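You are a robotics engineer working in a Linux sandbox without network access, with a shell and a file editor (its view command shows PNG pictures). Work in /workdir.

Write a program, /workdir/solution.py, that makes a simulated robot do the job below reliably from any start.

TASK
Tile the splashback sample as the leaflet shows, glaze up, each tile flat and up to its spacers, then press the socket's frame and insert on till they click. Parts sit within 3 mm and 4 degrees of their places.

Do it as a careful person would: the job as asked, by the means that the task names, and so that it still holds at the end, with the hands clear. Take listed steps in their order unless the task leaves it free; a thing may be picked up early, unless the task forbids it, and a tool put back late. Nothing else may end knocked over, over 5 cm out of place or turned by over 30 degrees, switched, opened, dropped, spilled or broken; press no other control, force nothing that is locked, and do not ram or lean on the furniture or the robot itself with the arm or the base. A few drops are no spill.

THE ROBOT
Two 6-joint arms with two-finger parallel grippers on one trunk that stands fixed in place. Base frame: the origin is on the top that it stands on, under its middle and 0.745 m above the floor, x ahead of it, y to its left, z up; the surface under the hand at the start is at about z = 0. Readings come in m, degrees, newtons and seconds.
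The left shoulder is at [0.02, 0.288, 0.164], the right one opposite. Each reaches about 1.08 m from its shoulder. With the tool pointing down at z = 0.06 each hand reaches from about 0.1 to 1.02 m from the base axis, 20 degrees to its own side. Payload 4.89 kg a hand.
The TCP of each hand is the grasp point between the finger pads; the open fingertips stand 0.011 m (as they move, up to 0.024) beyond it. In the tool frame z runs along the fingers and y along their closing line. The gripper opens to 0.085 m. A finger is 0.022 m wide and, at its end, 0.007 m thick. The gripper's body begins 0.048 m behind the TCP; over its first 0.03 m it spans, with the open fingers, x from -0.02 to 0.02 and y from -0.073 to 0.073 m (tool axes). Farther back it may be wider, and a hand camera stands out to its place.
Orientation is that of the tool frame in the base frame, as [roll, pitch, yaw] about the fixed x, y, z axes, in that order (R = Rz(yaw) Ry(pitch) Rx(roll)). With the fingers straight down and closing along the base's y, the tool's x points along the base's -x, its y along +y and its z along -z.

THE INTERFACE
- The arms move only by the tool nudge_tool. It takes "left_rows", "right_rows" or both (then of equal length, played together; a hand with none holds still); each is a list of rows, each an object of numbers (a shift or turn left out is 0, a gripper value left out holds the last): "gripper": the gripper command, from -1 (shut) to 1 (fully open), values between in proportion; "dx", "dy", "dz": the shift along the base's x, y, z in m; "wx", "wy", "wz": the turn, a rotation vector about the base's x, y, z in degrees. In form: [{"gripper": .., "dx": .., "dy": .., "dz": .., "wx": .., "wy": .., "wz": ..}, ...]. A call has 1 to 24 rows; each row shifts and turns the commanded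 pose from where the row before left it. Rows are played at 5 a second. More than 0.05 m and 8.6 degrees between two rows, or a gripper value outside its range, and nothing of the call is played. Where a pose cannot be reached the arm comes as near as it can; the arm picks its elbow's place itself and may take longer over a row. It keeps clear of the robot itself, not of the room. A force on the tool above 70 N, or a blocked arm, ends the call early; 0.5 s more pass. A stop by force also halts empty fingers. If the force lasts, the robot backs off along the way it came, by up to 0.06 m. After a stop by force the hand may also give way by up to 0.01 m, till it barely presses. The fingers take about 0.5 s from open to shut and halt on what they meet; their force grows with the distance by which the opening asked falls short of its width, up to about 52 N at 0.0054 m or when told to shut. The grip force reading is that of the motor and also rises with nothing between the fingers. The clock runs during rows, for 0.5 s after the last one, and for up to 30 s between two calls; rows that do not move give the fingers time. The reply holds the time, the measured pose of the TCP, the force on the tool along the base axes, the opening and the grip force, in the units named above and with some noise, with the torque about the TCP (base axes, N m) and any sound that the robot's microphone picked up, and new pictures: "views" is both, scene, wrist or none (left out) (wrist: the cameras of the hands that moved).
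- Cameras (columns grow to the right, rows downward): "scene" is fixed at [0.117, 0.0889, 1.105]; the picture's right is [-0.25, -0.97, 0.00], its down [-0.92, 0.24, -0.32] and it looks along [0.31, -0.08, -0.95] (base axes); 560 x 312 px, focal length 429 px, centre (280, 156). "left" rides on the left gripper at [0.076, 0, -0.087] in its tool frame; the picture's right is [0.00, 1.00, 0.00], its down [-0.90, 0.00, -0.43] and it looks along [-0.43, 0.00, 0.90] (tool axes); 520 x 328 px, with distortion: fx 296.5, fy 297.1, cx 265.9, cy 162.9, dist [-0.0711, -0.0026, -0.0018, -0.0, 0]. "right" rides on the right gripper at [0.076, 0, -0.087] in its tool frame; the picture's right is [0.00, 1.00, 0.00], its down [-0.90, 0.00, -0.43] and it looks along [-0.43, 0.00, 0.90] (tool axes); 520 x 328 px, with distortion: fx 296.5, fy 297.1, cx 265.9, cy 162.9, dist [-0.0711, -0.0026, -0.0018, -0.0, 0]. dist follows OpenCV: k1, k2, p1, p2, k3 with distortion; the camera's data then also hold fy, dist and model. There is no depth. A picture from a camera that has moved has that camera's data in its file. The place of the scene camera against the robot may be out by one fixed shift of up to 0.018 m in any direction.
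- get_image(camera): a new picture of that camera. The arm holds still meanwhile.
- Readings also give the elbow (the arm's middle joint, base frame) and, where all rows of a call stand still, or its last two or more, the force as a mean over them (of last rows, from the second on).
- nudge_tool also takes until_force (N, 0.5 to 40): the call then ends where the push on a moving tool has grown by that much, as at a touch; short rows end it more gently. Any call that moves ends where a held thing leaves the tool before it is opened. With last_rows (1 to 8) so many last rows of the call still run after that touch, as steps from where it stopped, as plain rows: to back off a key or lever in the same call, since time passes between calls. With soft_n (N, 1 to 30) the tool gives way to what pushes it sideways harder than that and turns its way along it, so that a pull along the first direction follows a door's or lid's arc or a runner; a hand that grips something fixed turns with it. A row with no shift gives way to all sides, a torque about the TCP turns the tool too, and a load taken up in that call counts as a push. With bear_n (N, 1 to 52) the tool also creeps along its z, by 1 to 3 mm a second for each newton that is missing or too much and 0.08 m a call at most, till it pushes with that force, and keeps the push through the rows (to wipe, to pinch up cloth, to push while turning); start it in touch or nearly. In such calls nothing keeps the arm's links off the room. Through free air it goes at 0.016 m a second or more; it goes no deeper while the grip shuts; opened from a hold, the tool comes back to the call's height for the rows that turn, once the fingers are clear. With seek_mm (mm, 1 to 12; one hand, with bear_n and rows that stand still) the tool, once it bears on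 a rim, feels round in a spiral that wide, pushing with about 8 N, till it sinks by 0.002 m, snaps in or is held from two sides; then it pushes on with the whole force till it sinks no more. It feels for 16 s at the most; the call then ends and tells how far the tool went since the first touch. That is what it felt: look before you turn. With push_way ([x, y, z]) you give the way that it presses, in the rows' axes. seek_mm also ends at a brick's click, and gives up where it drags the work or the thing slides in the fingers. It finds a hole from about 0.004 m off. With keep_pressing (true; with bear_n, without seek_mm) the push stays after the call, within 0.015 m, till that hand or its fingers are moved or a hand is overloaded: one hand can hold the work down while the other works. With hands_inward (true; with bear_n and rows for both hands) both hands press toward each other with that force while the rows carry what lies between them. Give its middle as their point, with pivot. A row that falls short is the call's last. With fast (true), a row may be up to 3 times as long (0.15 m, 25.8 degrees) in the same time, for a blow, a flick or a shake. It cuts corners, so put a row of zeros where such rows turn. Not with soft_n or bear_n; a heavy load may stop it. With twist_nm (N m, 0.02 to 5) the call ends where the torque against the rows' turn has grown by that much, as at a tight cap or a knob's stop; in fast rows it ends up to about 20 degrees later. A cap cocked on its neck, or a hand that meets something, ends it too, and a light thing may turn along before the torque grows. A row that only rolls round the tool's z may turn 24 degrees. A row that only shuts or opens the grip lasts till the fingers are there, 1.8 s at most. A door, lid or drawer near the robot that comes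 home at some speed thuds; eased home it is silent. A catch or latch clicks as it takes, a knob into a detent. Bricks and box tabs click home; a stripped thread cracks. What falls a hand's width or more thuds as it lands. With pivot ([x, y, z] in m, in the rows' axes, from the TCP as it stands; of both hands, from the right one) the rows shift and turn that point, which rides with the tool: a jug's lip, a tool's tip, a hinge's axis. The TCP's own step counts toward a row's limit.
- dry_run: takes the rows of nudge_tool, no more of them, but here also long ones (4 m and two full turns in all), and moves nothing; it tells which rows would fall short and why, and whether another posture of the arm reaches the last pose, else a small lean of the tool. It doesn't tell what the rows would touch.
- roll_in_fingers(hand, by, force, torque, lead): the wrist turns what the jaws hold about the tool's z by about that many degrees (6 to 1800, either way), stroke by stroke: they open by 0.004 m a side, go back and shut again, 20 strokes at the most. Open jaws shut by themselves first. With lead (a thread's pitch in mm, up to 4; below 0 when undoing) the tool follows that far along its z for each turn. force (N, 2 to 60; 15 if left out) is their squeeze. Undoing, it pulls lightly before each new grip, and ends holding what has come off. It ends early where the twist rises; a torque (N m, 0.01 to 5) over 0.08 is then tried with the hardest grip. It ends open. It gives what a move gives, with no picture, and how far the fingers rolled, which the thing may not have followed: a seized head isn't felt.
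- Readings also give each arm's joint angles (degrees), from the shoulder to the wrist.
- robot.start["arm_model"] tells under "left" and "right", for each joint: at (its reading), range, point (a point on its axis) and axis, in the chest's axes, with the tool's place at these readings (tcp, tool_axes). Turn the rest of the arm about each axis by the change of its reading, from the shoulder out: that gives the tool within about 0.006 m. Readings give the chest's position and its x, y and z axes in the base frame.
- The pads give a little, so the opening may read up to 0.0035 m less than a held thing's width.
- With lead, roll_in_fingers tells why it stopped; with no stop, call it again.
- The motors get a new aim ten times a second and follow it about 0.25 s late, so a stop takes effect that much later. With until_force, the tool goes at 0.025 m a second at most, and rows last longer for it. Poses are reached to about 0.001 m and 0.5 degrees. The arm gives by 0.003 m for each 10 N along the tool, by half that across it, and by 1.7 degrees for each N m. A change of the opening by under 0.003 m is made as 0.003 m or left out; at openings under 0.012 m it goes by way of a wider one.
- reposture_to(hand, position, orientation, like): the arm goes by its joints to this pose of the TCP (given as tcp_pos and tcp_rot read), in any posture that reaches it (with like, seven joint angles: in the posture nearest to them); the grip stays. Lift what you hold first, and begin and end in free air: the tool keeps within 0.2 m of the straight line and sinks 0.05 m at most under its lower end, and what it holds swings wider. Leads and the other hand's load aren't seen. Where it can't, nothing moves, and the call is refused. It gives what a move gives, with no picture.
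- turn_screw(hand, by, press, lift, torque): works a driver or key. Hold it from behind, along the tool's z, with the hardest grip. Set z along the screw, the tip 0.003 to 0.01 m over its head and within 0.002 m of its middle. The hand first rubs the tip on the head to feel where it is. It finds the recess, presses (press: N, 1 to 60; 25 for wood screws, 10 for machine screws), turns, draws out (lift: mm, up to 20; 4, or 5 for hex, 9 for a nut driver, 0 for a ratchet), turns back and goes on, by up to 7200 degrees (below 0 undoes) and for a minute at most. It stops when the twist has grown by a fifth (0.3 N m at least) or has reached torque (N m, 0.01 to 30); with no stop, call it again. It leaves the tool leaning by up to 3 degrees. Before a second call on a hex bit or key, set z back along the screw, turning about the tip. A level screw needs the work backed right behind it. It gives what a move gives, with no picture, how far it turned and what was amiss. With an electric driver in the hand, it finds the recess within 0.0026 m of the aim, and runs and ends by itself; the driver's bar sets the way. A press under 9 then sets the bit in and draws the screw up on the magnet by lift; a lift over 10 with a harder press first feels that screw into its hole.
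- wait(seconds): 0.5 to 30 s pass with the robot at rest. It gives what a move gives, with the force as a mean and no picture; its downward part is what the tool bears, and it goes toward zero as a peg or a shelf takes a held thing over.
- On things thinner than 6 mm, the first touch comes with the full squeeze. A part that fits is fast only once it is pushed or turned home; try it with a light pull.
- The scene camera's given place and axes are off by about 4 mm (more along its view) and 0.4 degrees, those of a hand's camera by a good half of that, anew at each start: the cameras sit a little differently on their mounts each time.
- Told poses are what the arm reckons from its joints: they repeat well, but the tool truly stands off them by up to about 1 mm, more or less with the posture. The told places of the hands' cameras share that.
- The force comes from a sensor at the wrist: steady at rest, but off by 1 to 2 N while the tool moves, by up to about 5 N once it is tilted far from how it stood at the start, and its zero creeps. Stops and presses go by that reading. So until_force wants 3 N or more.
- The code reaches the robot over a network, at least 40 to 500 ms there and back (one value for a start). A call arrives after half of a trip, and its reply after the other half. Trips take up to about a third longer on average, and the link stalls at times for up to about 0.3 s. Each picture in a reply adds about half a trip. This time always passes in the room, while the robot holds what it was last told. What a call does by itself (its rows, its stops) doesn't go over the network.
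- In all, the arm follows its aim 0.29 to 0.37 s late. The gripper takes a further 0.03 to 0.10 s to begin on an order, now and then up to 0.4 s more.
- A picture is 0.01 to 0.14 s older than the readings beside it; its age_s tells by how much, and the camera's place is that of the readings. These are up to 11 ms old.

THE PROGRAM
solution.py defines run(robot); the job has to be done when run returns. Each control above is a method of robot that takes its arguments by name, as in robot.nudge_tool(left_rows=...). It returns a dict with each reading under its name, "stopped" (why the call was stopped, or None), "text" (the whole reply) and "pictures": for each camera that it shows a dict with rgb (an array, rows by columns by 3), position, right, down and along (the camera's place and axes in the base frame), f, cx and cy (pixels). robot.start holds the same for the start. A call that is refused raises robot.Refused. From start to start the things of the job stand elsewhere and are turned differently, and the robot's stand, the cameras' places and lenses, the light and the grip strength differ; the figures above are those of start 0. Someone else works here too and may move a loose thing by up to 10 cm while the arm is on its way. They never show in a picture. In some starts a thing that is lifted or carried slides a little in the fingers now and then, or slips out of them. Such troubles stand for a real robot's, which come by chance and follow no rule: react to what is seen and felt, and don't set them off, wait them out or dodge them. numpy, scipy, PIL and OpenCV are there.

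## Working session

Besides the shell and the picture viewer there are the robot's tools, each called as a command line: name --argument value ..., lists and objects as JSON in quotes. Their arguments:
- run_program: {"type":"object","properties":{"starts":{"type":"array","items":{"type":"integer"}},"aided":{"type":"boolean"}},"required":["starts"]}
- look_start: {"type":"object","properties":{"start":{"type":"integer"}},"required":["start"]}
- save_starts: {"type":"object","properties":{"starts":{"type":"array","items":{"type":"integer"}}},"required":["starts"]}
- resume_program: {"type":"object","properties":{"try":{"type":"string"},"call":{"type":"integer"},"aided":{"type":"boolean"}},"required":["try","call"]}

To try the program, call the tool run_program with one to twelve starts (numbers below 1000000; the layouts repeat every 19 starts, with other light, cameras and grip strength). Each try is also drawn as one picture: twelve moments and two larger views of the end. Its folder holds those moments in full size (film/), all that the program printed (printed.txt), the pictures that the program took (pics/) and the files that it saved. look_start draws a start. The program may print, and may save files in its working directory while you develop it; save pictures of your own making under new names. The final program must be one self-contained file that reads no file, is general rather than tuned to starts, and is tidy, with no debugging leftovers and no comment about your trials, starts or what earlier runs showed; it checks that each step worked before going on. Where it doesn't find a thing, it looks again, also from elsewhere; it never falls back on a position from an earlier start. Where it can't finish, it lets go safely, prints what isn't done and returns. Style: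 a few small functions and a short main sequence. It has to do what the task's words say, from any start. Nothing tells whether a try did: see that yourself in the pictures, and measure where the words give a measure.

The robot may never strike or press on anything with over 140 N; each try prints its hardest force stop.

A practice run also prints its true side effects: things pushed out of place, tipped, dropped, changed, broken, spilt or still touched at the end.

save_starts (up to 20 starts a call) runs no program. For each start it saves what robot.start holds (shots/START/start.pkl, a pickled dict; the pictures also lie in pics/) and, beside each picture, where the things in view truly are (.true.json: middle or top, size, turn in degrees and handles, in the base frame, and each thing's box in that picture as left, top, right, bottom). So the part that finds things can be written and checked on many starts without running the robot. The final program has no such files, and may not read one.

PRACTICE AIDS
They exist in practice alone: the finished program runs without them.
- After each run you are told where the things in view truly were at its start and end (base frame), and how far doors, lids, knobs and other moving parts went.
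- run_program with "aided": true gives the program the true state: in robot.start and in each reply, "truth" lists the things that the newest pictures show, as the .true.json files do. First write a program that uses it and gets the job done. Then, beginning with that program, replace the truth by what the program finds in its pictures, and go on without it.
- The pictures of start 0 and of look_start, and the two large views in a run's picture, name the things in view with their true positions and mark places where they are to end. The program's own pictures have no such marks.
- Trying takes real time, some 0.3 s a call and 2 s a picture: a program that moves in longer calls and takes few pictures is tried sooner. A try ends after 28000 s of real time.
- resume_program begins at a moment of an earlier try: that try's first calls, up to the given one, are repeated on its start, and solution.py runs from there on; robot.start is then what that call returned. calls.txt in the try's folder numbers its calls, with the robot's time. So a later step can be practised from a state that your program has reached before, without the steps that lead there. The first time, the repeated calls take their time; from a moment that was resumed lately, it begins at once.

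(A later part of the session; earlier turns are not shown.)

```bash
cd /workdir && ls && cat main.py
```

```text
dbg.py
lib0.py
main.py
mont.py
pics
runs
shots
solution.py
start0
t1.py
t2.py
t3.py
v
vis0.py
vis1.py
"""Tile the splashback sample as its leaflet shows, then click the socket on.

Lengths are in mm, angles in degrees, and poses are 4x4 matrices. A part's frame lies in the
middle of its top face. The wall's lies on its adhesive bed, x away from the robot, y to the left.
"""
from collections import namedtuple
from itertools import product

import cv2
import numpy as np
from numpy.linalg import inv, norm
from scipy.spatial.transform import Rotation


class Setback(Exception):
    """A step did not work out."""


# ---------------------------------------------------------------- geometry

def pose(shift=(0, 0, 0), turn=(0, 0, 0)):
    matrix = np.eye(4)
    matrix[:3, :3] = Rotation.from_rotvec(turn, degrees=True).as_matrix()
    matrix[:3, 3] = shift
    return matrix


def level(x, y, z, yaw=0):
    return pose((x, y, z), (0, 0, yaw))


def downward(x, y, z, yaw, lean=0):
    """A hand pointing down. At yaw 0 it closes along y, and it leans about its closing line."""
    return level(x, y, z, yaw) @ pose(turn=(0, 180 - lean, 0))


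def raised(at, by):
    return level(0, 0, by) @ at


def turn_of(at):
    return Rotation.from_matrix(at[:3, :3]).as_rotvec(degrees=True)


def apply(at, points):
    return np.asarray(points, float) @ at[:3, :3].T + at[:3, 3]


def distance(a, b):
    return norm(a[:3, 3] - b[:3, 3])


def near(a, b, mm, degrees):
    return distance(a, b) < mm and norm(turn_of(inv(a) @ b)) < degrees


def loop(corners, z=0):
    return [(x, y, z) for x, y in corners + corners[:1]]


def rectangle(half_x, half_y, x=0, z=0):
    return loop([(x - half_x, -half_y), (x + half_x, -half_y),
                 (x + half_x, half_y), (x - half_x, half_y)], z)


# ---------------------------------------------------------------- the kit and the gripper

class Shape:
    """Edges to look for in pictures; outlines run with the material on their left."""

    def __init__(self, lines, height=8, colour=None, symmetry=1, grips=(), spacing=2):
        self.lines = [np.array(line, float) for line in lines]
        self.height, self.colour, self.symmetry, self.grips = height, colour, symmetry, grips
        sides = [(a, b, norm(b - a)) for line in self.lines for a, b in zip(line, line[1:])]
        samples = [(a + (b - a) * share, (b - a) / length, number if length > 15 else -1)
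                   for number, (a, b, length) in enumerate(sides)
                   for share in np.linspace(0, 1, int(length / spacing) + 2)[1:-1]]
        self.points, self.along, self.side = map(np.array, zip(*samples))
        self.inward = np.cross((0, 0, 1), self.along)
        self.half = np.abs(self.lines[0]).max(0)[:2]

    def twins(self, at):
        """The poses in which the part looks and fits the same."""
        return [at @ level(0, 0, 0, 360 * k / self.symmetry) for k in range(self.symmetry)]


def green(r, g, b):
    return g > 1.1 * np.maximum(r, b)


def teal(r, g, b):
    return (b > 1.2 * r) & (b > 0.85 * g)


def pale(r, g, b):
    return (g > 75) & (g > 0.85 * r) & (r > 0.8 * g) & (b > 0.62 * g)


Grip = namedtuple("Grip", "x y yaw width bite")
Step = namedtuple("Step", "name part place slide clicks", defaults=(0, False))
Found = namedtuple("Found", "part at support")
Plan = namedtuple("Plan", "cost key grip grasp place")

ACROSS = [Grip(0, y, 90, 50, 6) for y in (0, 15, -15)]
RECESS = loop([(19.7 * np.cos(a), -19.7 * np.sin(a)) for a in np.radians(range(0, 360, 9))])
BLOCK = Shape([rectangle(92, 165)])
WALL = Shape([rectangle(92, 165), rectangle(28, 28, -27, 12)], colour=pale, symmetry=4)
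LEFT_CUT = Shape([loop([(-25, -45), (3, -45), (3, -75), (25, -75), (25, 75), (-25, 75)])],
                 colour=green, grips=[Grip(0, -3, 90, 50, 6)])
RIGHT_CUT = Shape([loop([(-25, -75), (25, -75), (25, 75), (3, 75), (3, 45), (-25, 45)])],
                  colour=green, grips=[Grip(0, 3, 90, 50, 6)])
NOTCHED = Shape([loop([(-25, -75), (25, -75), (25, -31), (-2, -31), (-2, 31), (25, 31), (25, 75),
                       (-25, 75)])],
                colour=teal, grips=[Grip(-13.5, y, 90, 23, 6) for y in (0, 12, -12)])
WHOLE = Shape([rectangle(25, 75)], colour=teal, symmetry=2, grips=ACROSS)
HALF = Shape([rectangle(25, 37)], colour=pale, symmetry=2, grips=ACROSS)
FRAME = Shape([rectangle(40.2, 40.2), rectangle(29, 29)[::-1]], 10, pale, 4,
              [Grip(0, 0, yaw, 81, 7) for yaw in (0, 90)])
INSERT = Shape([rectangle(28, 28), RECESS], 29, pale, 2, [Grip(0, 0, yaw, 56, 7) for yaw in (90, 0)])
PARTS = (LEFT_CUT, RIGHT_CUT, NOTCHED, WHOLE, HALF, FRAME, INSERT)

# The leaflet's steps. An outer tile is laid a finger's thickness off its place and slid home.
STEPS = (
    Step("left corner cut tile", LEFT_CUT, level(0, 76.3, 8)),
    Step("right corner cut tile", RIGHT_CUT, level(0, -76.3, 8)),
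    Step("notched tile", NOTCHED, level(-53, 0, 8), -13),
    Step("whole tile", WHOLE, level(53, 0, 8), 13),
    Step("back left half tile", HALF, level(53, 114.7, 8), 13),
    Step("front left half tile", HALF, level(-53, 114.7, 8), -13),
    Step("back right half tile", HALF, level(53, -114.7, 8), 13),
    Step("front right half tile", HALF, level(-53, -114.7, 8), -13),
    Step("socket frame", FRAME, level(-27, 0, 18), clicks=True),
    Step("socket insert", INSERT, level(-27, 0, 21), clicks=True),
)

OPEN = 85.3
PADS = Shape([[(x, side * (OPEN / 2 + y), z) for x, y, z in line] for side in (1, -1) for line in (
    [(-11, 0, -24), (-11, 0, 9)], [(-9, 0, 10.7), (9, 0, 10.7)],
    [(9.3, 0.5, 10.7), (9.3, 6.5, 10.7)], [(11, 1.5, -26.8), (11, 7, -26.8)])], spacing=1)


def fingertip(gap):
    """How far the fingertips stand beyond the TCP; they swing on links of 57 mm."""
    return np.sqrt(57.15 ** 2 - (gap / 2 - 5.3) ** 2) - 32.7


def finger(gap, side):
    """Points on one finger and its knuckle, in the tool frame."""
    profile = ((0, 7, 11), (5, 8, 11), (9, 11, 11), (20, 13, 11), (34, 15, 11), (41, 22, 14),
               (48, 31, 20), (60, 31, 20))
    return np.array([(across * half_width, side * (gap / 2 + out * thick), fingertip(gap) - up)
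                     for up, thick, half_width in profile
                     for across in (-1, -0.5, 0, 0.5, 1) for out in (0, 0.5, 1)])


# ---------------------------------------------------------------- seeing

class View:
    """A hand camera's picture, with a mask of what the hand leaves in sight."""

    def __init__(self, picture, correction=np.eye(4)):
        self.rgb = cv2.GaussianBlur(np.float32(picture["rgb"]), (0, 0), 0.7)
        self.clear = np.pad(np.ones(np.subtract(self.rgb.shape[:2], 8), np.float32), 4)
        self.focal = np.array([picture["f"], picture.get("fy", picture["f"])])
        self.centre = np.array([picture["cx"], picture["cy"]])
        self.lens = picture.get("dist", np.zeros(5))
        axes = [picture[name] for name in ("right", "down", "along")]
        told = np.column_stack(axes + [np.multiply(picture["position"], 1000)])
        self.camera = correction @ np.vstack([told, (0, 0, 0, 1)])

    def project(self, points):
        local = apply(inv(self.camera), points)
        x, y = (np.clip(local[..., k] / np.maximum(local[..., 2], 1), -1.3, 1.3) for k in (0, 1))
        k1, k2, p1, p2, k3 = self.lens
        r2 = x * x + y * y
        bend = 1 + r2 * (k1 + r2 * (k2 + r2 * k3))
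        u = x * bend + 2 * p1 * x * y + p2 * (r2 + 2 * x * x)
        v = y * bend + 2 * p2 * x * y + p1 * (r2 + 2 * y * y)
        return np.stack([u, v], -1) * self.focal + self.centre

    def hide(self, points):
        hull = cv2.convexHull(np.int32(self.project(points)))
        cv2.fillConvexPoly(self.clear, hull, 0)
        cv2.polylines(self.clear, [hull], True, 0, 5)

    def hide_part(self, part, at):
        mask = np.zeros_like(self.clear)
        for depth in np.linspace(0, part.height, 5):
            face = [np.int32(self.project(apply(at, line - (0, 0, depth)))) for line in part.lines]
            cv2.fillPoly(mask, face if part is FRAME else face[:1], 1)
        self.clear *= 1 - cv2.dilate(mask, np.ones((9, 9)))


def sample(image, pixels):
    pixels = np.float32(pixels)
    grid = pixels.reshape(len(pixels), -1, 2)
    return cv2.remap(image, grid, None, cv2.INTER_LINEAR).reshape(pixels.shape[:-1] + image.shape[2:])


def find_edges(view, shape, at, reach):
    """For each outline point: its pixel, its normal, and the offset of the edge seen (or NaN)."""
    pixels = view.project(apply(at, shape.points))
    along = view.project(apply(at, shape.points + shape.along)) - pixels
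    along /= norm(along, axis=1, keepdims=True) + 1e-9
    normals = along[:, ::-1] * (-1, 1)
    offsets = np.arange(-reach - 1, reach + 1.1, 0.5)
    scans = pixels[:, None] + offsets[:, None] * normals[:, None]
    profile = np.mean([sample(view.rgb, scans + k * along[:, None]) for k in (-1.5, 0, 1.5)], 0)
    slope = norm(profile[:, 2:] - profile[:, :-2], axis=2)
    before, middle, after = slope[:, :-2], slope[:, 1:-1], slope[:, 2:]
    peaks = (middle >= before) & (middle > after) & (middle > 4)
    exact = offsets[2:-2] + (after - before) / np.maximum(2 * middle - before - after, 1e-3) / 4
    best = np.argmax(peaks * np.sqrt(middle) * np.exp(-(offsets[2:-2] / reach) ** 2), 1)
    seen = peaks.any(1) & (sample(view.clear, pixels) > 0.5)
    return pixels, normals, np.where(seen, exact[np.arange(len(best)), best], np.nan)


def fit(view, shape, guess, slack, reaches=(8, 5, 3, 2, 2)):
    """The pose near the guess that lays the shape on the picture's edges.

    slack says how uncertain the guess is in its three shifts and three turns.
    """
    def moved(change):
        return guess @ pose(change[:3], change[3:])

    change, prior = np.zeros(6), np.diag(1 / np.square(slack))
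    for reach in reaches:
        pixels, normals, offsets = find_edges(view, shape, moved(change), reach)
        nudged = [view.project(apply(moved(change + e), shape.points)) for e in 0.1 * np.eye(6)]
        seen = np.isfinite(offsets)
        slopes, offsets = 10 * ((nudged - pixels) * normals).sum(2).T[seen], offsets[seen]
        step = np.zeros(6)
        for scale in np.multiply(reach, (1, 0.5, 0.3, 0.3)):
            weighted = slopes.T / (1 + ((offsets - slopes @ step) / scale) ** 2) ** 2
            step = np.linalg.solve(weighted @ slopes + prior, weighted @ offsets - prior @ change)
        change += step
    return moved(change)


def support(view, shape, at, in_sight=0.4):
    """The share of the outline in sight that lies on edges, less if a whole side is missing."""
    pixels, _, offsets = find_edges(view, shape, at, 2)
    visible, hit = sample(view.clear, pixels) > 0.5, np.abs(offsets) < 1.2
    if visible.mean() < in_sight:
        return 0
    sides = [hit[visible & (shape.side == number)] for number in np.unique(shape.side)]
    missing = sum(len(side) > 5 and side.mean() < 0.3 for side in sides)
    return hit[visible].mean() - 0.08 * missing


def outline_matches(view, part, z, cell=2.5):
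    """Level poses at height z at which the picture's edges run like the part's outline."""
    drop = view.camera[2, 3] - z
    middle = view.camera[:2, 3] - view.camera[:2, 2] * drop / view.camera[2, 2]
    radius = int(norm(part.half) / cell) + 2
    xs, ys = (c + np.arange(-0.6 * drop - 100, 0.6 * drop + 100, cell) for c in middle)
    pixels = view.project(np.stack(np.broadcast_arrays(xs[:, None], ys, z), -1))
    along_x, along_y = np.gradient(cv2.GaussianBlur(sample(view.rgb, pixels), (0, 0), 0.8), axis=(0, 1))
    field = ((along_x + 1j * along_y) ** 2).sum(2)
    field *= sample(view.clear, pixels) / (np.abs(field) + 100)
    field = np.float32(np.dstack([field.real, field.imag]))
    best = np.zeros(np.subtract(field.shape[:2], 2 * radius))
    yaws = np.zeros_like(best)
    for yaw in np.arange(-180 / part.symmetry, 180 / part.symmetry, 130 / radius):
        turn = level(0, 0, 0, yaw)
        i, j, _ = np.int32(np.round(apply(turn, part.points) / cell) + radius).T
        nx, ny, _ = apply(turn, part.inward).T
        template = np.zeros((2 * radius + 1, 2 * radius + 1, 2), np.float32)
        np.add.at(template, (i, j), np.c_[nx * nx - ny * ny, 2 * nx * ny] / len(i))
        score = cv2.matchTemplate(field, template, cv2.TM_CCORR)
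        yaws[score > best] = yaw
        best = np.maximum(best, score)
    peaks = np.argwhere((best == cv2.dilate(best, np.ones((11, 11)))) & (best > 0.4))
    peaks = sorted(map(tuple, peaks), key=lambda peak: -best[peak])[:12]
    return [level(xs[i + radius], ys[j + radius], z, yaws[i, j]) for i, j in peaks]


def has_colour(view, part, at):
    pixels = view.project(apply(at, part.points + 4 * part.inward))
    colours = sample(view.rgb, pixels)[sample(view.clear, pixels) > 0.5]
    return len(colours) > 0 and part.colour(*colours.T).mean() > (0.6 if part.colour is pale else 0.2)


def align_pin_holes(view, at):
    """The insert's pose with its y through the two dark pin holes."""
    holes = [(x, y, z) for x in (-1, 1) for y in (-10.5, -8.5, 8.5, 10.5) for z in (-6, -8)]
    return min((at, at @ level(0, 0, 0, 90)),
               key=lambda option: sample(view.rgb, view.project(apply(option, holes))).mean())


def detect(view, part, z, in_sight=0.8):
    """Every such part in the picture that lies face up with its top at about height z."""
    found = []
    for guess in outline_matches(view, part, z):
        if has_colour(view, part, guess):
            at = fit(view, part, guess, (8, 8, 15, 8, 8, 5), (8, 6, 4, 3, 2, 2))
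            share = support(view, part, at, in_sight)
            if share > 0.75 and has_colour(view, part, at):
                found.append(Found(part, align_pin_holes(view, at) if part is INSERT else at, share))
    return found


# ---------------------------------------------------------------- one arm

class Arm:
    def __init__(self, robot, name, side):
        self.robot, self.name, self.side = robot, name, side
        self.foot = level(60, 420 * side, 0)
        self.mount = np.eye(4)
        self.reply = robot.wait(seconds=0.5)
        self.swing = [self.foot @ level(0, 0, 0, angle * side)
                      @ downward(400, -134 * side, 330, -40 * side) for angle in range(0, 161, 32)]

    @property
    def at(self):
        turn = Rotation.from_euler("xyz", self.reply[self.name + "_tcp_rot"], degrees=True)
        return pose(np.multiply(self.reply[self.name + "_tcp_pos"], 1000), turn.as_rotvec(degrees=True))

    @property
    def gap(self):
        return 1000 * self.reply[self.name + "_finger_gap"]

    @staticmethod
    def row(shift=(0, 0, 0), turn=(0, 0, 0)):
        values = np.r_[np.divide(shift, 1000), turn].tolist()
        return dict(zip(("dx", "dy", "dz", "wx", "wy", "wz"), values))

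    def rows(self, goals, mm=40, degrees=8):
        """Rows along straight lines through the goals; the wrist turns by way of its middle."""
        middle, path = downward(0, 0, 0, -40 * self.side), [self.at]
< truncated lines 347-368 >
...      raise Setback(self.reply["stopped"] or f"the {self.name} hand fell short of its goal")

    def settle(self, goal):
        """Go to the goal and take up what error is left."""
        self.go(goal)
        for _ in range(4):
            shift, turn = goal[:3, 3] - self.at[:3, 3], turn_of(goal @ inv(self.at))
            shift, turn = shift * (np.abs(shift) > 0.5), turn * (np.abs(turn) > 0.3)
            if not shift.any() and not turn.any():
                return
            self.play([self.row(0.5 * shift, 0.5 * turn), self.row()])

    def shift(self, way, pace=20, **options):
        count = int(norm(way) / pace) + 1
        return self.play([self.row(np.divide(way, count))] * count, **options)

    def feel(self, way, pace=1.2, force=4):
        """Move until the hand or its load touches something; True if it did."""
        return not self.shift(way, pace, until_force=force)

    def jaws(self, gap):
        self.play([{"gripper": float(np.clip(gap / 42.5 - 1, -1, 1))}, self.row()])

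    def picture(self):
        return self.robot.get_image(camera=self.name)["pictures"][self.name]

    def look(self):
        view = View(self.picture(), self.at @ self.mount @ inv(self.at))
        for side in (1, -1):
            view.hide(apply(self.at, finger(self.gap, side)))
        return view

    def calibrate(self):
        """Find how the camera sits from the open pads; averaging blurs what lies behind them."""
        self.jaws(OPEN)
        shifts, pictures = np.array(list(product(np.arange(-7, 7.1, 0.7), repeat=3))), []
        for k in range(6):
            self.go(downward(400 - 15 * k, (300 - 30 * k) * self.side, 300, -60 * self.side))
            pictures.append(self.picture())
            if len(pictures) < 3:
                continue
            view = View({**pictures[-1], "rgb": np.mean([p["rgb"] for p in pictures], 0)})
            edges = np.sqrt(np.hypot(*np.gradient(cv2.GaussianBlur(view.rgb.mean(2), (0, 0), 1))))
            scores = sample(edges, view.project(apply(self.at, shifts[:, None] + PADS.points))).sum(1)
            guess = self.at @ pose(shifts[scores.argmax()])
            pads = fit(view, PADS, guess, (3, 3, 3, 0.2, 0.2, 0.2), (3, 2, 2))
            if support(view, PADS, pads) > 0.8:
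                self.mount = inv(pads) @ self.at
                return
        raise Setback(f"the {self.name} camera does not make out its fingers")

    def park(self):
        """Swing round to the back, so that the other arm has the whole bench."""
        self.go(*self.swing)

    def unpark(self):
        self.go(*self.swing[::-1])


# ---------------------------------------------------------------- what is where

class Bench:
    def __init__(self, robot):
        self.arm, self.idle = Arm(robot, "left", 1), Arm(robot, "right", -1)
        self.wall = self.board = None
        self.loose, self.done, self.failed_grasps = [], [], []

    def prepare(self):
        self.idle.calibrate()
        self.idle.park()
        self.arm.calibrate()
        for attempt in range(3):
            self.survey(attempt)
            if self.wall is not None:
                self.inspect()
                self.board = self.wall @ level(-43, 0, -47)
                return
        raise Setback("the sample wall is not to be seen")

    def swap_arms(self):
        self.arm.park()
        self.arm, self.idle = self.idle, self.arm
        self.arm.unpark()
        self.inspect()

    def survey(self, attempt):
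        """Look over the bench for the wall and the loose parts; each attempt looks from elsewhere."""
        x, shift, yaw, lean = ((360, 0, 90, -15), (330, -70, 60, -5), (400, 30, 20, -20))[attempt % 3]
        arm, views = self.arm, []
        arm.jaws(OPEN)
        for y in (340, 180, 20, -140, -300):
            spot = downward(x, (y + shift) * arm.side, 320, -yaw * arm.side, lean)
            if arm.reaches(spot):
                arm.go(spot)
                views.append(arm.look())
        walls = [found for view in views for found in detect(view, WALL, 56, in_sight=0.6)]
        if walls:
            at = max(walls, key=lambda found: found.support).at
            self.wall = level(*at[:3, 3], turn_of(at)[2])
        found = [one for view in views for part in PARTS
                 for z in ((22, 60) if attempt else (22,)) for one in detect(view, part, z)]
        taken, self.loose = [self.wall @ step.place for step in self.done], []
        for one in sorted(found, key=lambda one: -one.support):
            if all(distance(one.at, other) > 12 for other in taken):
                taken.append(one.at)
                self.loose.append(one)

    def track_wall(self, view, slack=(1.5, 1.5, 0.7, 0.05, 0.05, 0.5), reaches=(6, 4, 2, 2)):
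        """Bring the wall's pose up to date; False if its edges are not where they were."""
        shape = BLOCK if any(step.part is FRAME for step in self.done) else WALL
        at = fit(view, shape, self.wall, slack, reaches)
        seen = support(view, BLOCK, at, in_sight=0.05) > 0.5
        if seen:
            self.wall = level(*at[:3, 3], turn_of(at)[2])
        return seen

    def inspect(self):
        """Look at the whole wall from above."""
        for attempt in (1, 2, 3):
            self.arm.go(self.wall @ downward(-10, 60 * self.arm.side, 195, -90 * self.arm.side, -8))
            self.arm.jaws(OPEN)
            view = self.arm.look()
            if self.track_wall(view, (4, 4, 4, 0.05, 0.05, 2)):
                return view
            self.survey(attempt)
        raise Setback("the sample wall is not to be seen")

    def clearance(self, hand, gap, target):
        """How far the fingers would stay from everything but the target."""
        boxes = [(np.eye(4), (2000, 2000)), (self.board, (155, 420)), (self.wall, WALL.half),
                 (self.board @ level(-115, -60, 22), (33, 33)),
                 (self.wall @ level(-27, 0, 12), (28, 28))]
        boxes += [(self.wall @ level(0, y, 11), (79, 2)) for y in (-158, 158)]
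        boxes += [(self.wall @ step.place, step.part.half) for step in self.done]
        boxes += [(one.at, one.part.half) for one in self.loose if one is not target]
        points = apply(hand, np.vstack([finger(gap, 1), finger(gap, -1)]))
        local = [(apply(inv(top), points), half) for top, half in boxes]
        return min(np.maximum((np.abs(p[:, :2]) - half).max(1), 2 * p[:, 2]).min() for p, half in local)

    def carrying(self, hand, part=None):
        """That pose of the hand, raised till it and its load pass over the wall."""
        height = self.wall[2, 3] + 50 + (part.height - 8 if part else 0)
        return raised(hand, max(height - hand[2, 3], 15))


# ---------------------------------------------------------------- picking up

def opening(grip):
    return min(grip.width + 9, OPEN)


def grasp_options(bench, target, step):
    """The ways for the working arm to take the part, best first; a grasp is hand in part frame."""
    arm, options = bench.arm, []
    easy = downward(0, 0, 0, -70 * arm.side)
    for (rank, grip), flip, lean in product(enumerate(target.part.grips), (0, 180), (0, 18, -18)):
        corner = 10 * abs(np.sin(np.radians(lean)))
        grasp = (downward(grip.x, grip.y, corner - grip.bite, grip.yaw + flip, lean)
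                 @ level(0, 0, -fingertip(grip.width)))
        room = bench.clearance(target.at @ grasp, opening(grip), target)
        place = min(target.part.twins(level(step.slide, 0, 0) @ step.place),
                    key=lambda twin: norm(turn_of(inv(easy) @ twin @ grasp)))
        twist = sum(norm(turn_of(inv(easy) @ at @ grasp)) for at in (target.at, place))
        key = (step.name, rank, lean)
        cost = (3 * max(4 - room, 0) + 2 * rank + abs(lean) / 3 + twist / 90
                + 5 * bench.failed_grasps.count(key))
        if room > 0:
            options.append(Plan(cost, key, grip, grasp, place))
    return sorted(options, key=lambda plan: plan.cost)


def plan_grasp(bench, target, step):
    """Choose an arm and a grasp with which both the part and its place are in reach."""
    def handy(arm):
        return 262 < distance(arm.foot, target.at) < 885

    for swap in (handy(bench.idle) and not handy(bench.arm), True):
        if swap:
            bench.swap_arms()
        for plan in grasp_options(bench, target, step):
            take, put = target.at @ plan.grasp, bench.wall @ plan.place @ plan.grasp
            over_take, over_put = (bench.carrying(hand, step.part) for hand in (take, put))
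            if bench.arm.reaches(over_take, take, over_take, over_put, put):
                return plan
    raise Setback("no hand can get at it")


def approach(bench, step):
    """Bring the open hand over the nearest such part, looking again until it lies as expected."""
    matching = [one for one in bench.loose if one.part is step.part]
    if not matching:
        raise Setback("it is not to be seen")
    target = min(matching, key=lambda one: distance(one.at, bench.wall @ step.place))
    for _ in range(4):
        plan = plan_grasp(bench, target, step)
        bench.arm.go(bench.carrying(target.at @ plan.grasp, step.part))
        seen = detect(bench.arm.look(), step.part, target.at[2, 3], in_sight=0.6)
        if not seen:
            break
        before, target = target, min(seen, key=lambda one: distance(one.at, target.at))
        bench.loose = [target if one is before else one for one in bench.loose]
        for twin in step.part.twins(target.at):
            if near(twin, before.at, 3, 4):
                return plan, twin
    raise Setback("it is no longer where it was seen")


def pick(bench, step):
    """Take the part and lift it; gives the plan by which it is held."""
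    plan, at = approach(bench, step)
    arm = bench.arm
    bench.failed_grasps.append(plan.key)
    arm.jaws(opening(plan.grip))
    short = plan.grasp @ level(0, 0, -16)
    arm.go(raised(at @ short, max(arm.at[2, 3] - (at @ short)[2, 3], 0)))
    if arm.feel((at @ short)[:3, 3] - arm.at[:3, 3], pace=5, force=6):
        raise Setback("the hand met something on its way down")
    view = arm.look()
    at = fit(view, step.part, at, (2, 2, 2, 1.5, 1.5, 2))
    if support(view, step.part, at) < 0.6:
        raise Setback("it is no longer where it was seen")
    arm.settle(at @ short)
    arm.feel(16 * arm.at[:3, 2], pace=2, force=5)
    if distance(arm.at, at @ plan.grasp) > 3:
        raise Setback("the fingers did not get round it")
    arm.jaws(plan.grip.width - 8)
    if abs(arm.gap - plan.grip.width) > 4:
        raise Setback("the fingers did not close on it")
    bench.failed_grasps.pop()
    bench.loose = [one for one in bench.loose if distance(one.at, at) > 12]
    arm.go(bench.carrying(arm.at, step.part))
    return plan


# ---------------------------------------------------------------- putting in place

def see_held(bench, part, grasp):
    """Measure in one picture how the part sits in the fingers and where the wall is."""
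    view = bench.arm.look()
    at = fit(view, part, bench.arm.at @ inv(grasp), (3, 3, 2, 2, 2, 2), (12, 8, 5, 3, 2, 2))
    if support(view, part, at) < 0.55:
        raise Setback("it no longer sits in the fingers")
    view.hide_part(part, at)
    bench.track_wall(view)
    return inv(at) @ bench.arm.at


def lay(bench, step, plan):
    """Lower the part onto its place, and let go once it is seen to lie there."""
    arm, grasp = bench.arm, plan.grasp
    for _ in range(4):
        arm.go(bench.carrying(bench.wall @ plan.place @ grasp, step.part))
        grasp = see_held(bench, step.part, grasp)
        goal = bench.wall @ plan.place @ grasp
        arm.settle(bench.carrying(goal, step.part))
        arm.feel((0, 0, goal[2, 3] - arm.at[2, 3] - 3))
        grasp = see_held(bench, step.part, grasp)
        error = inv(bench.wall @ plan.place) @ arm.at @ inv(grasp)
        if norm(error[:2, 3]) < 1.5 and error[2, 3] < (9 if step.clicks else 1.5) and norm(turn_of(error)) < 2.5:
            arm.jaws(plan.grip.width + 4)
            arm.shift((0, 0, 20))
            return
        arm.go(bench.carrying(arm.at, step.part))
    raise Setback("it does not go down into its place")


def slide_home(bench, step):
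    """Push the tile by its outer edge with shut fingers until it meets its spacers."""
    arm, outward = bench.arm, np.sign(step.slide)
    behind = downward(step.slide + outward * 36, 0, fingertip(0) - 5.5, -90 * arm.side)
    arm.jaws(0)
    arm.settle(raised(bench.wall @ step.place @ behind, 16))
    if arm.feel((0, 0, -16), pace=3, force=5):
        raise Setback("the fingers did not get behind it")
    arm.feel(-outward * 22 * bench.wall[:3, 0], pace=1, force=5)
    arm.shift(outward * 4 * bench.wall[:3, 0])
    arm.shift((0, 0, 20))


def press_home(bench, step):
    """Press on the part, harder each time, until it clicks."""
    arm = bench.arm
    gap = 62 if step.part is FRAME else 0
    arm.jaws(gap)
    arm.settle(bench.wall @ step.place @ downward(0, 0, fingertip(gap) + 15, -90 * arm.side))
    arm.feel((0, 0, -28), pace=2)
    for force in (15, 30, 50):
        arm.play([arm.row()] * 8, bear_n=force)
        if "click" in arm.reply["text"]:
            break
    arm.shift((0, 0, 30))


def in_place(bench, view, step):
    at = fit(view, step.part, bench.wall @ step.place, (2, 2, 0.5, 0.5, 0.5, 2), (3, 2, 2))
    return support(view, step.part, at) > 0.6 and near(at, bench.wall @ step.place, 2.2, 2.5)


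def let_go(bench):
    """Set down whatever is in the hand, open it and rise clear."""
    arm = bench.arm
    if arm.gap > 5 and arm.reply[arm.name + "_grasp_force"] > 10:
        arm.feel((0, 0, -arm.at[2, 3]), pace=3)
    if arm.gap > 5:
        arm.jaws(arm.gap + 5)
    arm.shift((0, 0, max(150 - arm.at[2, 3], 0)))


def install(bench, step):
    """Do one of the leaflet's steps; after a setback, look round and try again."""
    for attempt in range(5):
        try:
            if attempt:
                bench.survey(attempt)
                if in_place(bench, bench.inspect(), step) and not step.clicks:
                    return
            lay(bench, step, pick(bench, step))
            if step.slide:
                slide_home(bench, step)
            if step.clicks:
                press_home(bench, step)
            if in_place(bench, bench.inspect(), step):
                return
            raise Setback("it does not lie in its place")
        except Setback as setback:
            print(f"{step.name}: {setback}")
            let_go(bench)
    raise Setback(f"gave up on the {step.name}")


def run(robot):
    bench = Bench(robot)
    try:
        bench.prepare()
        for step in STEPS:
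            install(bench, step)
            bench.done.append(step)
    except (Setback, robot.Refused) as trouble:
        print(f"Stopped: {trouble}")
        let_go(bench)
    left = [step.name for step in STEPS[len(bench.done):]]
    print("Not done: " + ", ".join(left) if left else "The sample is tiled and the socket is on.")
```

```bash
cd /workdir && cat dbg.py && cat t3.py && cat mont.py && ls runs runs/007*
```

```text
# ======== development logging
import pickle as _pk, time as _time, sys as _sys
np.set_printoptions(precision=1, suppress=True, linewidth=200)
_log=open('log.txt','w'); _S={'truth':[], 'n':0}
def _p(*a): print(*a,file=_log,flush=True)
_N={id(globals()[k]):k for k in 'BLOCK WALL LEFT_CUT RIGHT_CUT NOTCHED WHOLE HALF FRAME INSERT PADS'.split()}
def _f(T): return ' '.join(f'{v:.1f}' for v in T[:3,3])+' / '+' '.join(f'{v:.1f}' for v in turn_of(T))
class _R:
    def __init__(s,r): s.r=r; s.Refused=r.Refused; s.start=r.start; s.last={}
    def __getattr__(s,k):
        def f(**kw):
            r=getattr(s.r,k)(**kw); _S['n']+=1
            fr=_sys._getframe(1); st=[]
            while fr and len(st)<5: st.append(fr.f_code.co_name); fr=fr.f_back
            who='<'.join(x for x in st if x not in('play','w','run','_run','install','shift'))
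            h='left' if 'left_rows' in kw else 'right'
            if k=='nudge_tool':
                ex={a:b for a,b in r.items() if not a.startswith(('left_','right_','chest')) and 'allow' not in a and 'so far' not in a and a not in('time','text','pictures','stopped','truth')}
                _p(f"#{_S['n']} t{r['time']} {who} {h[0]}{len(kw[h+'_rows'])}",{a:b for a,b in kw.items() if 'rows' not in a} or '',np.array(r[h+'_tcp_pos'])*1000,np.array(r[h+'_tcp_rot']),'F',np.array(r[h+'_force']),'g',round(r[h+'_finger_gap']*1000,1),r[h+'_grasp_force'],('STOP '+r['stopped'][11:120].replace('the force on the tool changed by as much as was asked; the commanded pose now lies on','touch')) if r['stopped'] else '',ex or '')
            elif k=='dry_run': _p(f"#{_S['n']} dry {h[0]}",r['text'][:110].replace('\n','|'))
            else: _p(f"#{_S['n']} {k} {who}")
            if k=='get_image':
                _S['pic']=list(r['pictures'].values())[0]
                if 'truth' in r:
                    _S['truth']=r['truth']
                    for t in r['truth']:
                        key=(t['name'],tuple(t['centre']),t['yaw'],t['tilt'])
                        if key not in s.last: s.last[key]=1; _p('   TRUE',*key)
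            return r
        return f
_look=Arm.look
def _lk(s):
    v=_look(s); _pk.dump(dict(pic={**_S['pic'],'rgb':cv2.imencode('.png',_S['pic']['rgb'])[1]},at=s.at,mount=s.mount,gap=s.gap,truth=_S['truth']),open(f"v{_S['n']:04d}.pkl",'wb')); return v
Arm.look=_lk
_sup=support
def support(view,shape,at,*a,**k):
    r=_sup(view,shape,at,*a,**k); c=_sys._getframe(1).f_code.co_name
    if c!='detect' or r>0.6: _p(f'   see {c} {_N.get(id(shape))} {r:.2f} at',_f(at))
    return r
_inp=in_place
def in_place(bench,view,step,*a,**k):
    r=_inp(bench,view,step,*a,**k); at=fit(view, step.part, bench.wall @ step.place, (2, 2, 0.5, 0.5, 0.5, 2), (3, 2, 2))
    _p('  CHECK',step.name,r,_f(inv(bench.wall@step.place)@at)); return r
_pg=plan_grasp
def plan_grasp(bench,*a,**k):
    r=_pg(bench,*a,**k); _p('  PLAN',bench.arm.name,r.key,round(r.cost,1),r.grip); return r
_print=print
def print(*a,**k):
    _print(*a,**k)
    if 'file' not in k: _print('PRINT',*a,file=_log,flush=True)
_run=run
def run(robot):
    t=_time.process_time(); _run(_R(robot)); _p('cpu',_time.process_time()-t)
import main as M, vis1, t2, glob, time, numpy as np
from main import *
np.set_printoptions(precision=1,suppress=True,linewidth=170)
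NM={'sample wall block':WALL,'left corner cut tile':LEFT_CUT,'right corner cut tile':RIGHT_CUT,'notched tile':NOTCHED,'whole tile':WHOLE,'half tile':HALF,'socket frame':FRAME,'socket insert':INSERT}
for d in sorted(glob.glob('runs/007*')):
    fix={h:t2.calib([f'{d}/{n}.pkl' for n in (f'wall{h}',f'ov{h}',f'ov{h}M')])[0] for h in 'LR'}
    res={}; t0=time.time()
    for n in 'ovL ovLM ovR ovRM'.split():
        pic,tool,r=vis1.load(f'{d}/{n}.pkl'); v=View(pic,tool@fix[n[2]]@inv(tool))
        for s in (1,-1): v.hide(apply(tool,finger(OPEN,s)))
        for name,P in NM.items():
            for f in detect(v,P,56 if P is WALL else 22,0.6 if P is WALL else 0.8):
                c=apply(f.at,(0,0,-P.height/2 if P is not WALL else -16.5))
                i,t=min([(i,t) for i,t in enumerate(r['all']) if t['name']==name] or [(-1,dict(centre=[0,0,0],yaw=0))],key=lambda it:norm(np.array(it[1]['centre'])*1000-c))
                e=norm(np.array(t['centre'])*1000-c); ey=(turn_of(f.at)[2]-t['yaw']-90+180/P.symmetry)%(360/P.symmetry)-180/P.symmetry
                if e>10 or abs(ey)>5: print('  BAD',n,name,c,round(e),round(ey),round(f.support,2))
                else: res.setdefault(i,[]).append(f'{e:.0f}/{f.support:.2f}')
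    print(d,round(time.time()-t0),[(t['name'][:8],' '.join(res.get(i,['MISS']))) for i,t in enumerate(r['all']) if t['name'] in NM])
import sys,cv2,numpy as np,pickle
# mont.py out cols scale rot files...
out,cols,sc,rot=sys.argv[1],int(sys.argv[2]),float(sys.argv[3]),int(sys.argv[4])
L=[]
for f in sys.argv[5:]:
    if f.endswith('.pkl'):
        im=list(pickle.load(open(f,'rb'))['pictures'].values())[0]['rgb'][:,:,::-1]
    else: im=cv2.imread(f)
    if rot: im=im[::-1,::-1]
    if L: im=cv2.resize(im,L[0].shape[1::-1],interpolation=cv2.INTER_CUBIC)
    else: im=cv2.resize(im,None,fx=sc,fy=sc,interpolation=cv2.INTER_CUBIC)
    cv2.putText(im,'/'.join(f.replace('pics/','').split('/')[-2:]),(3,14),0,0.45,(0,255,255),1)
    L.append(im)
while len(L)%cols: L.append(L[0]*0)
cv2.imwrite(out,np.vstack([np.hstack(L[i:i+cols]) for i in range(0,len(L),cols)]))
runs:
002_start1
003_start0
004_start0
005_start0
006_start17
006_start4
007_start10
007_start11
007_start2
007_start3
007_start4
007_start6
007_start7
007_start8
008_start11

runs/007_start10:
calls.txt
film
film.png
frameHi.pkl
frameLo.pkl
insertHi.pkl
insertLo.pkl
log.txt
ovL.pkl
ovLM.pkl
ovR.pkl
ovRM.pkl
pics
printed.txt
solution.py
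wallL.pkl
wallR.pkl

runs/007_start11:
calls.txt
film
film.png
insertHi.pkl
insertLo.pkl
log.txt
ovL.pkl
ovLM.pkl
ovR.pkl
ovRM.pkl
pics
printed.txt
solution.py
wallL.pkl
wallR.pkl

runs/007_start2:
calls.txt
film
film.png
insertHi.pkl
insertLo.pkl
log.txt
ovL.pkl
ovLM.pkl
ovR.pkl
ovRM.pkl
pics
printed.txt
solution.py
wallL.pkl
wallR.pkl

runs/007_start3:
calls.txt
film
film.png
frameHi.pkl
frameLo.pkl
insertHi.pkl
insertLo.pkl
log.txt
ovL.pkl
ovLM.pkl
ovR.pkl
ovRM.pkl
pics
printed.txt
solution.py
wallL.pkl
wallR.pkl

runs/007_start4:
calls.txt
film
film.png
insertHi.pkl
insertLo.pkl
log.txt
ovL.pkl
ovLM.pkl
ovR.pkl
ovRM.pkl
pics
printed.txt
solution.py
wallL.pkl
wallR.pkl

runs/007_start6:
calls.txt
film
film.png
log.txt
ovL.pkl
ovLM.pkl
ovR.pkl
ovRM.pkl
pics
printed.txt
solution.py
wallL.pkl
wallR.pkl

runs/007_start7:
calls.txt
film
film.png
frameHi.pkl
frameLo.pkl
insertHi.pkl
insertLo.pkl
log.txt
ovL.pkl
ovLM.pkl
ovR.pkl
ovRM.pkl
pics
printed.txt
solution.py
wallL.pkl
wallR.pkl

runs/007_start8:
calls.txt
film
film.png
insertHi.pkl
insertLo.pkl
log.txt
ovL.pkl
ovLM.pkl
ovR.pkl
ovRM.pkl
pics
printed.txt
solution.py
wallL.pkl
wallR.pkl
```

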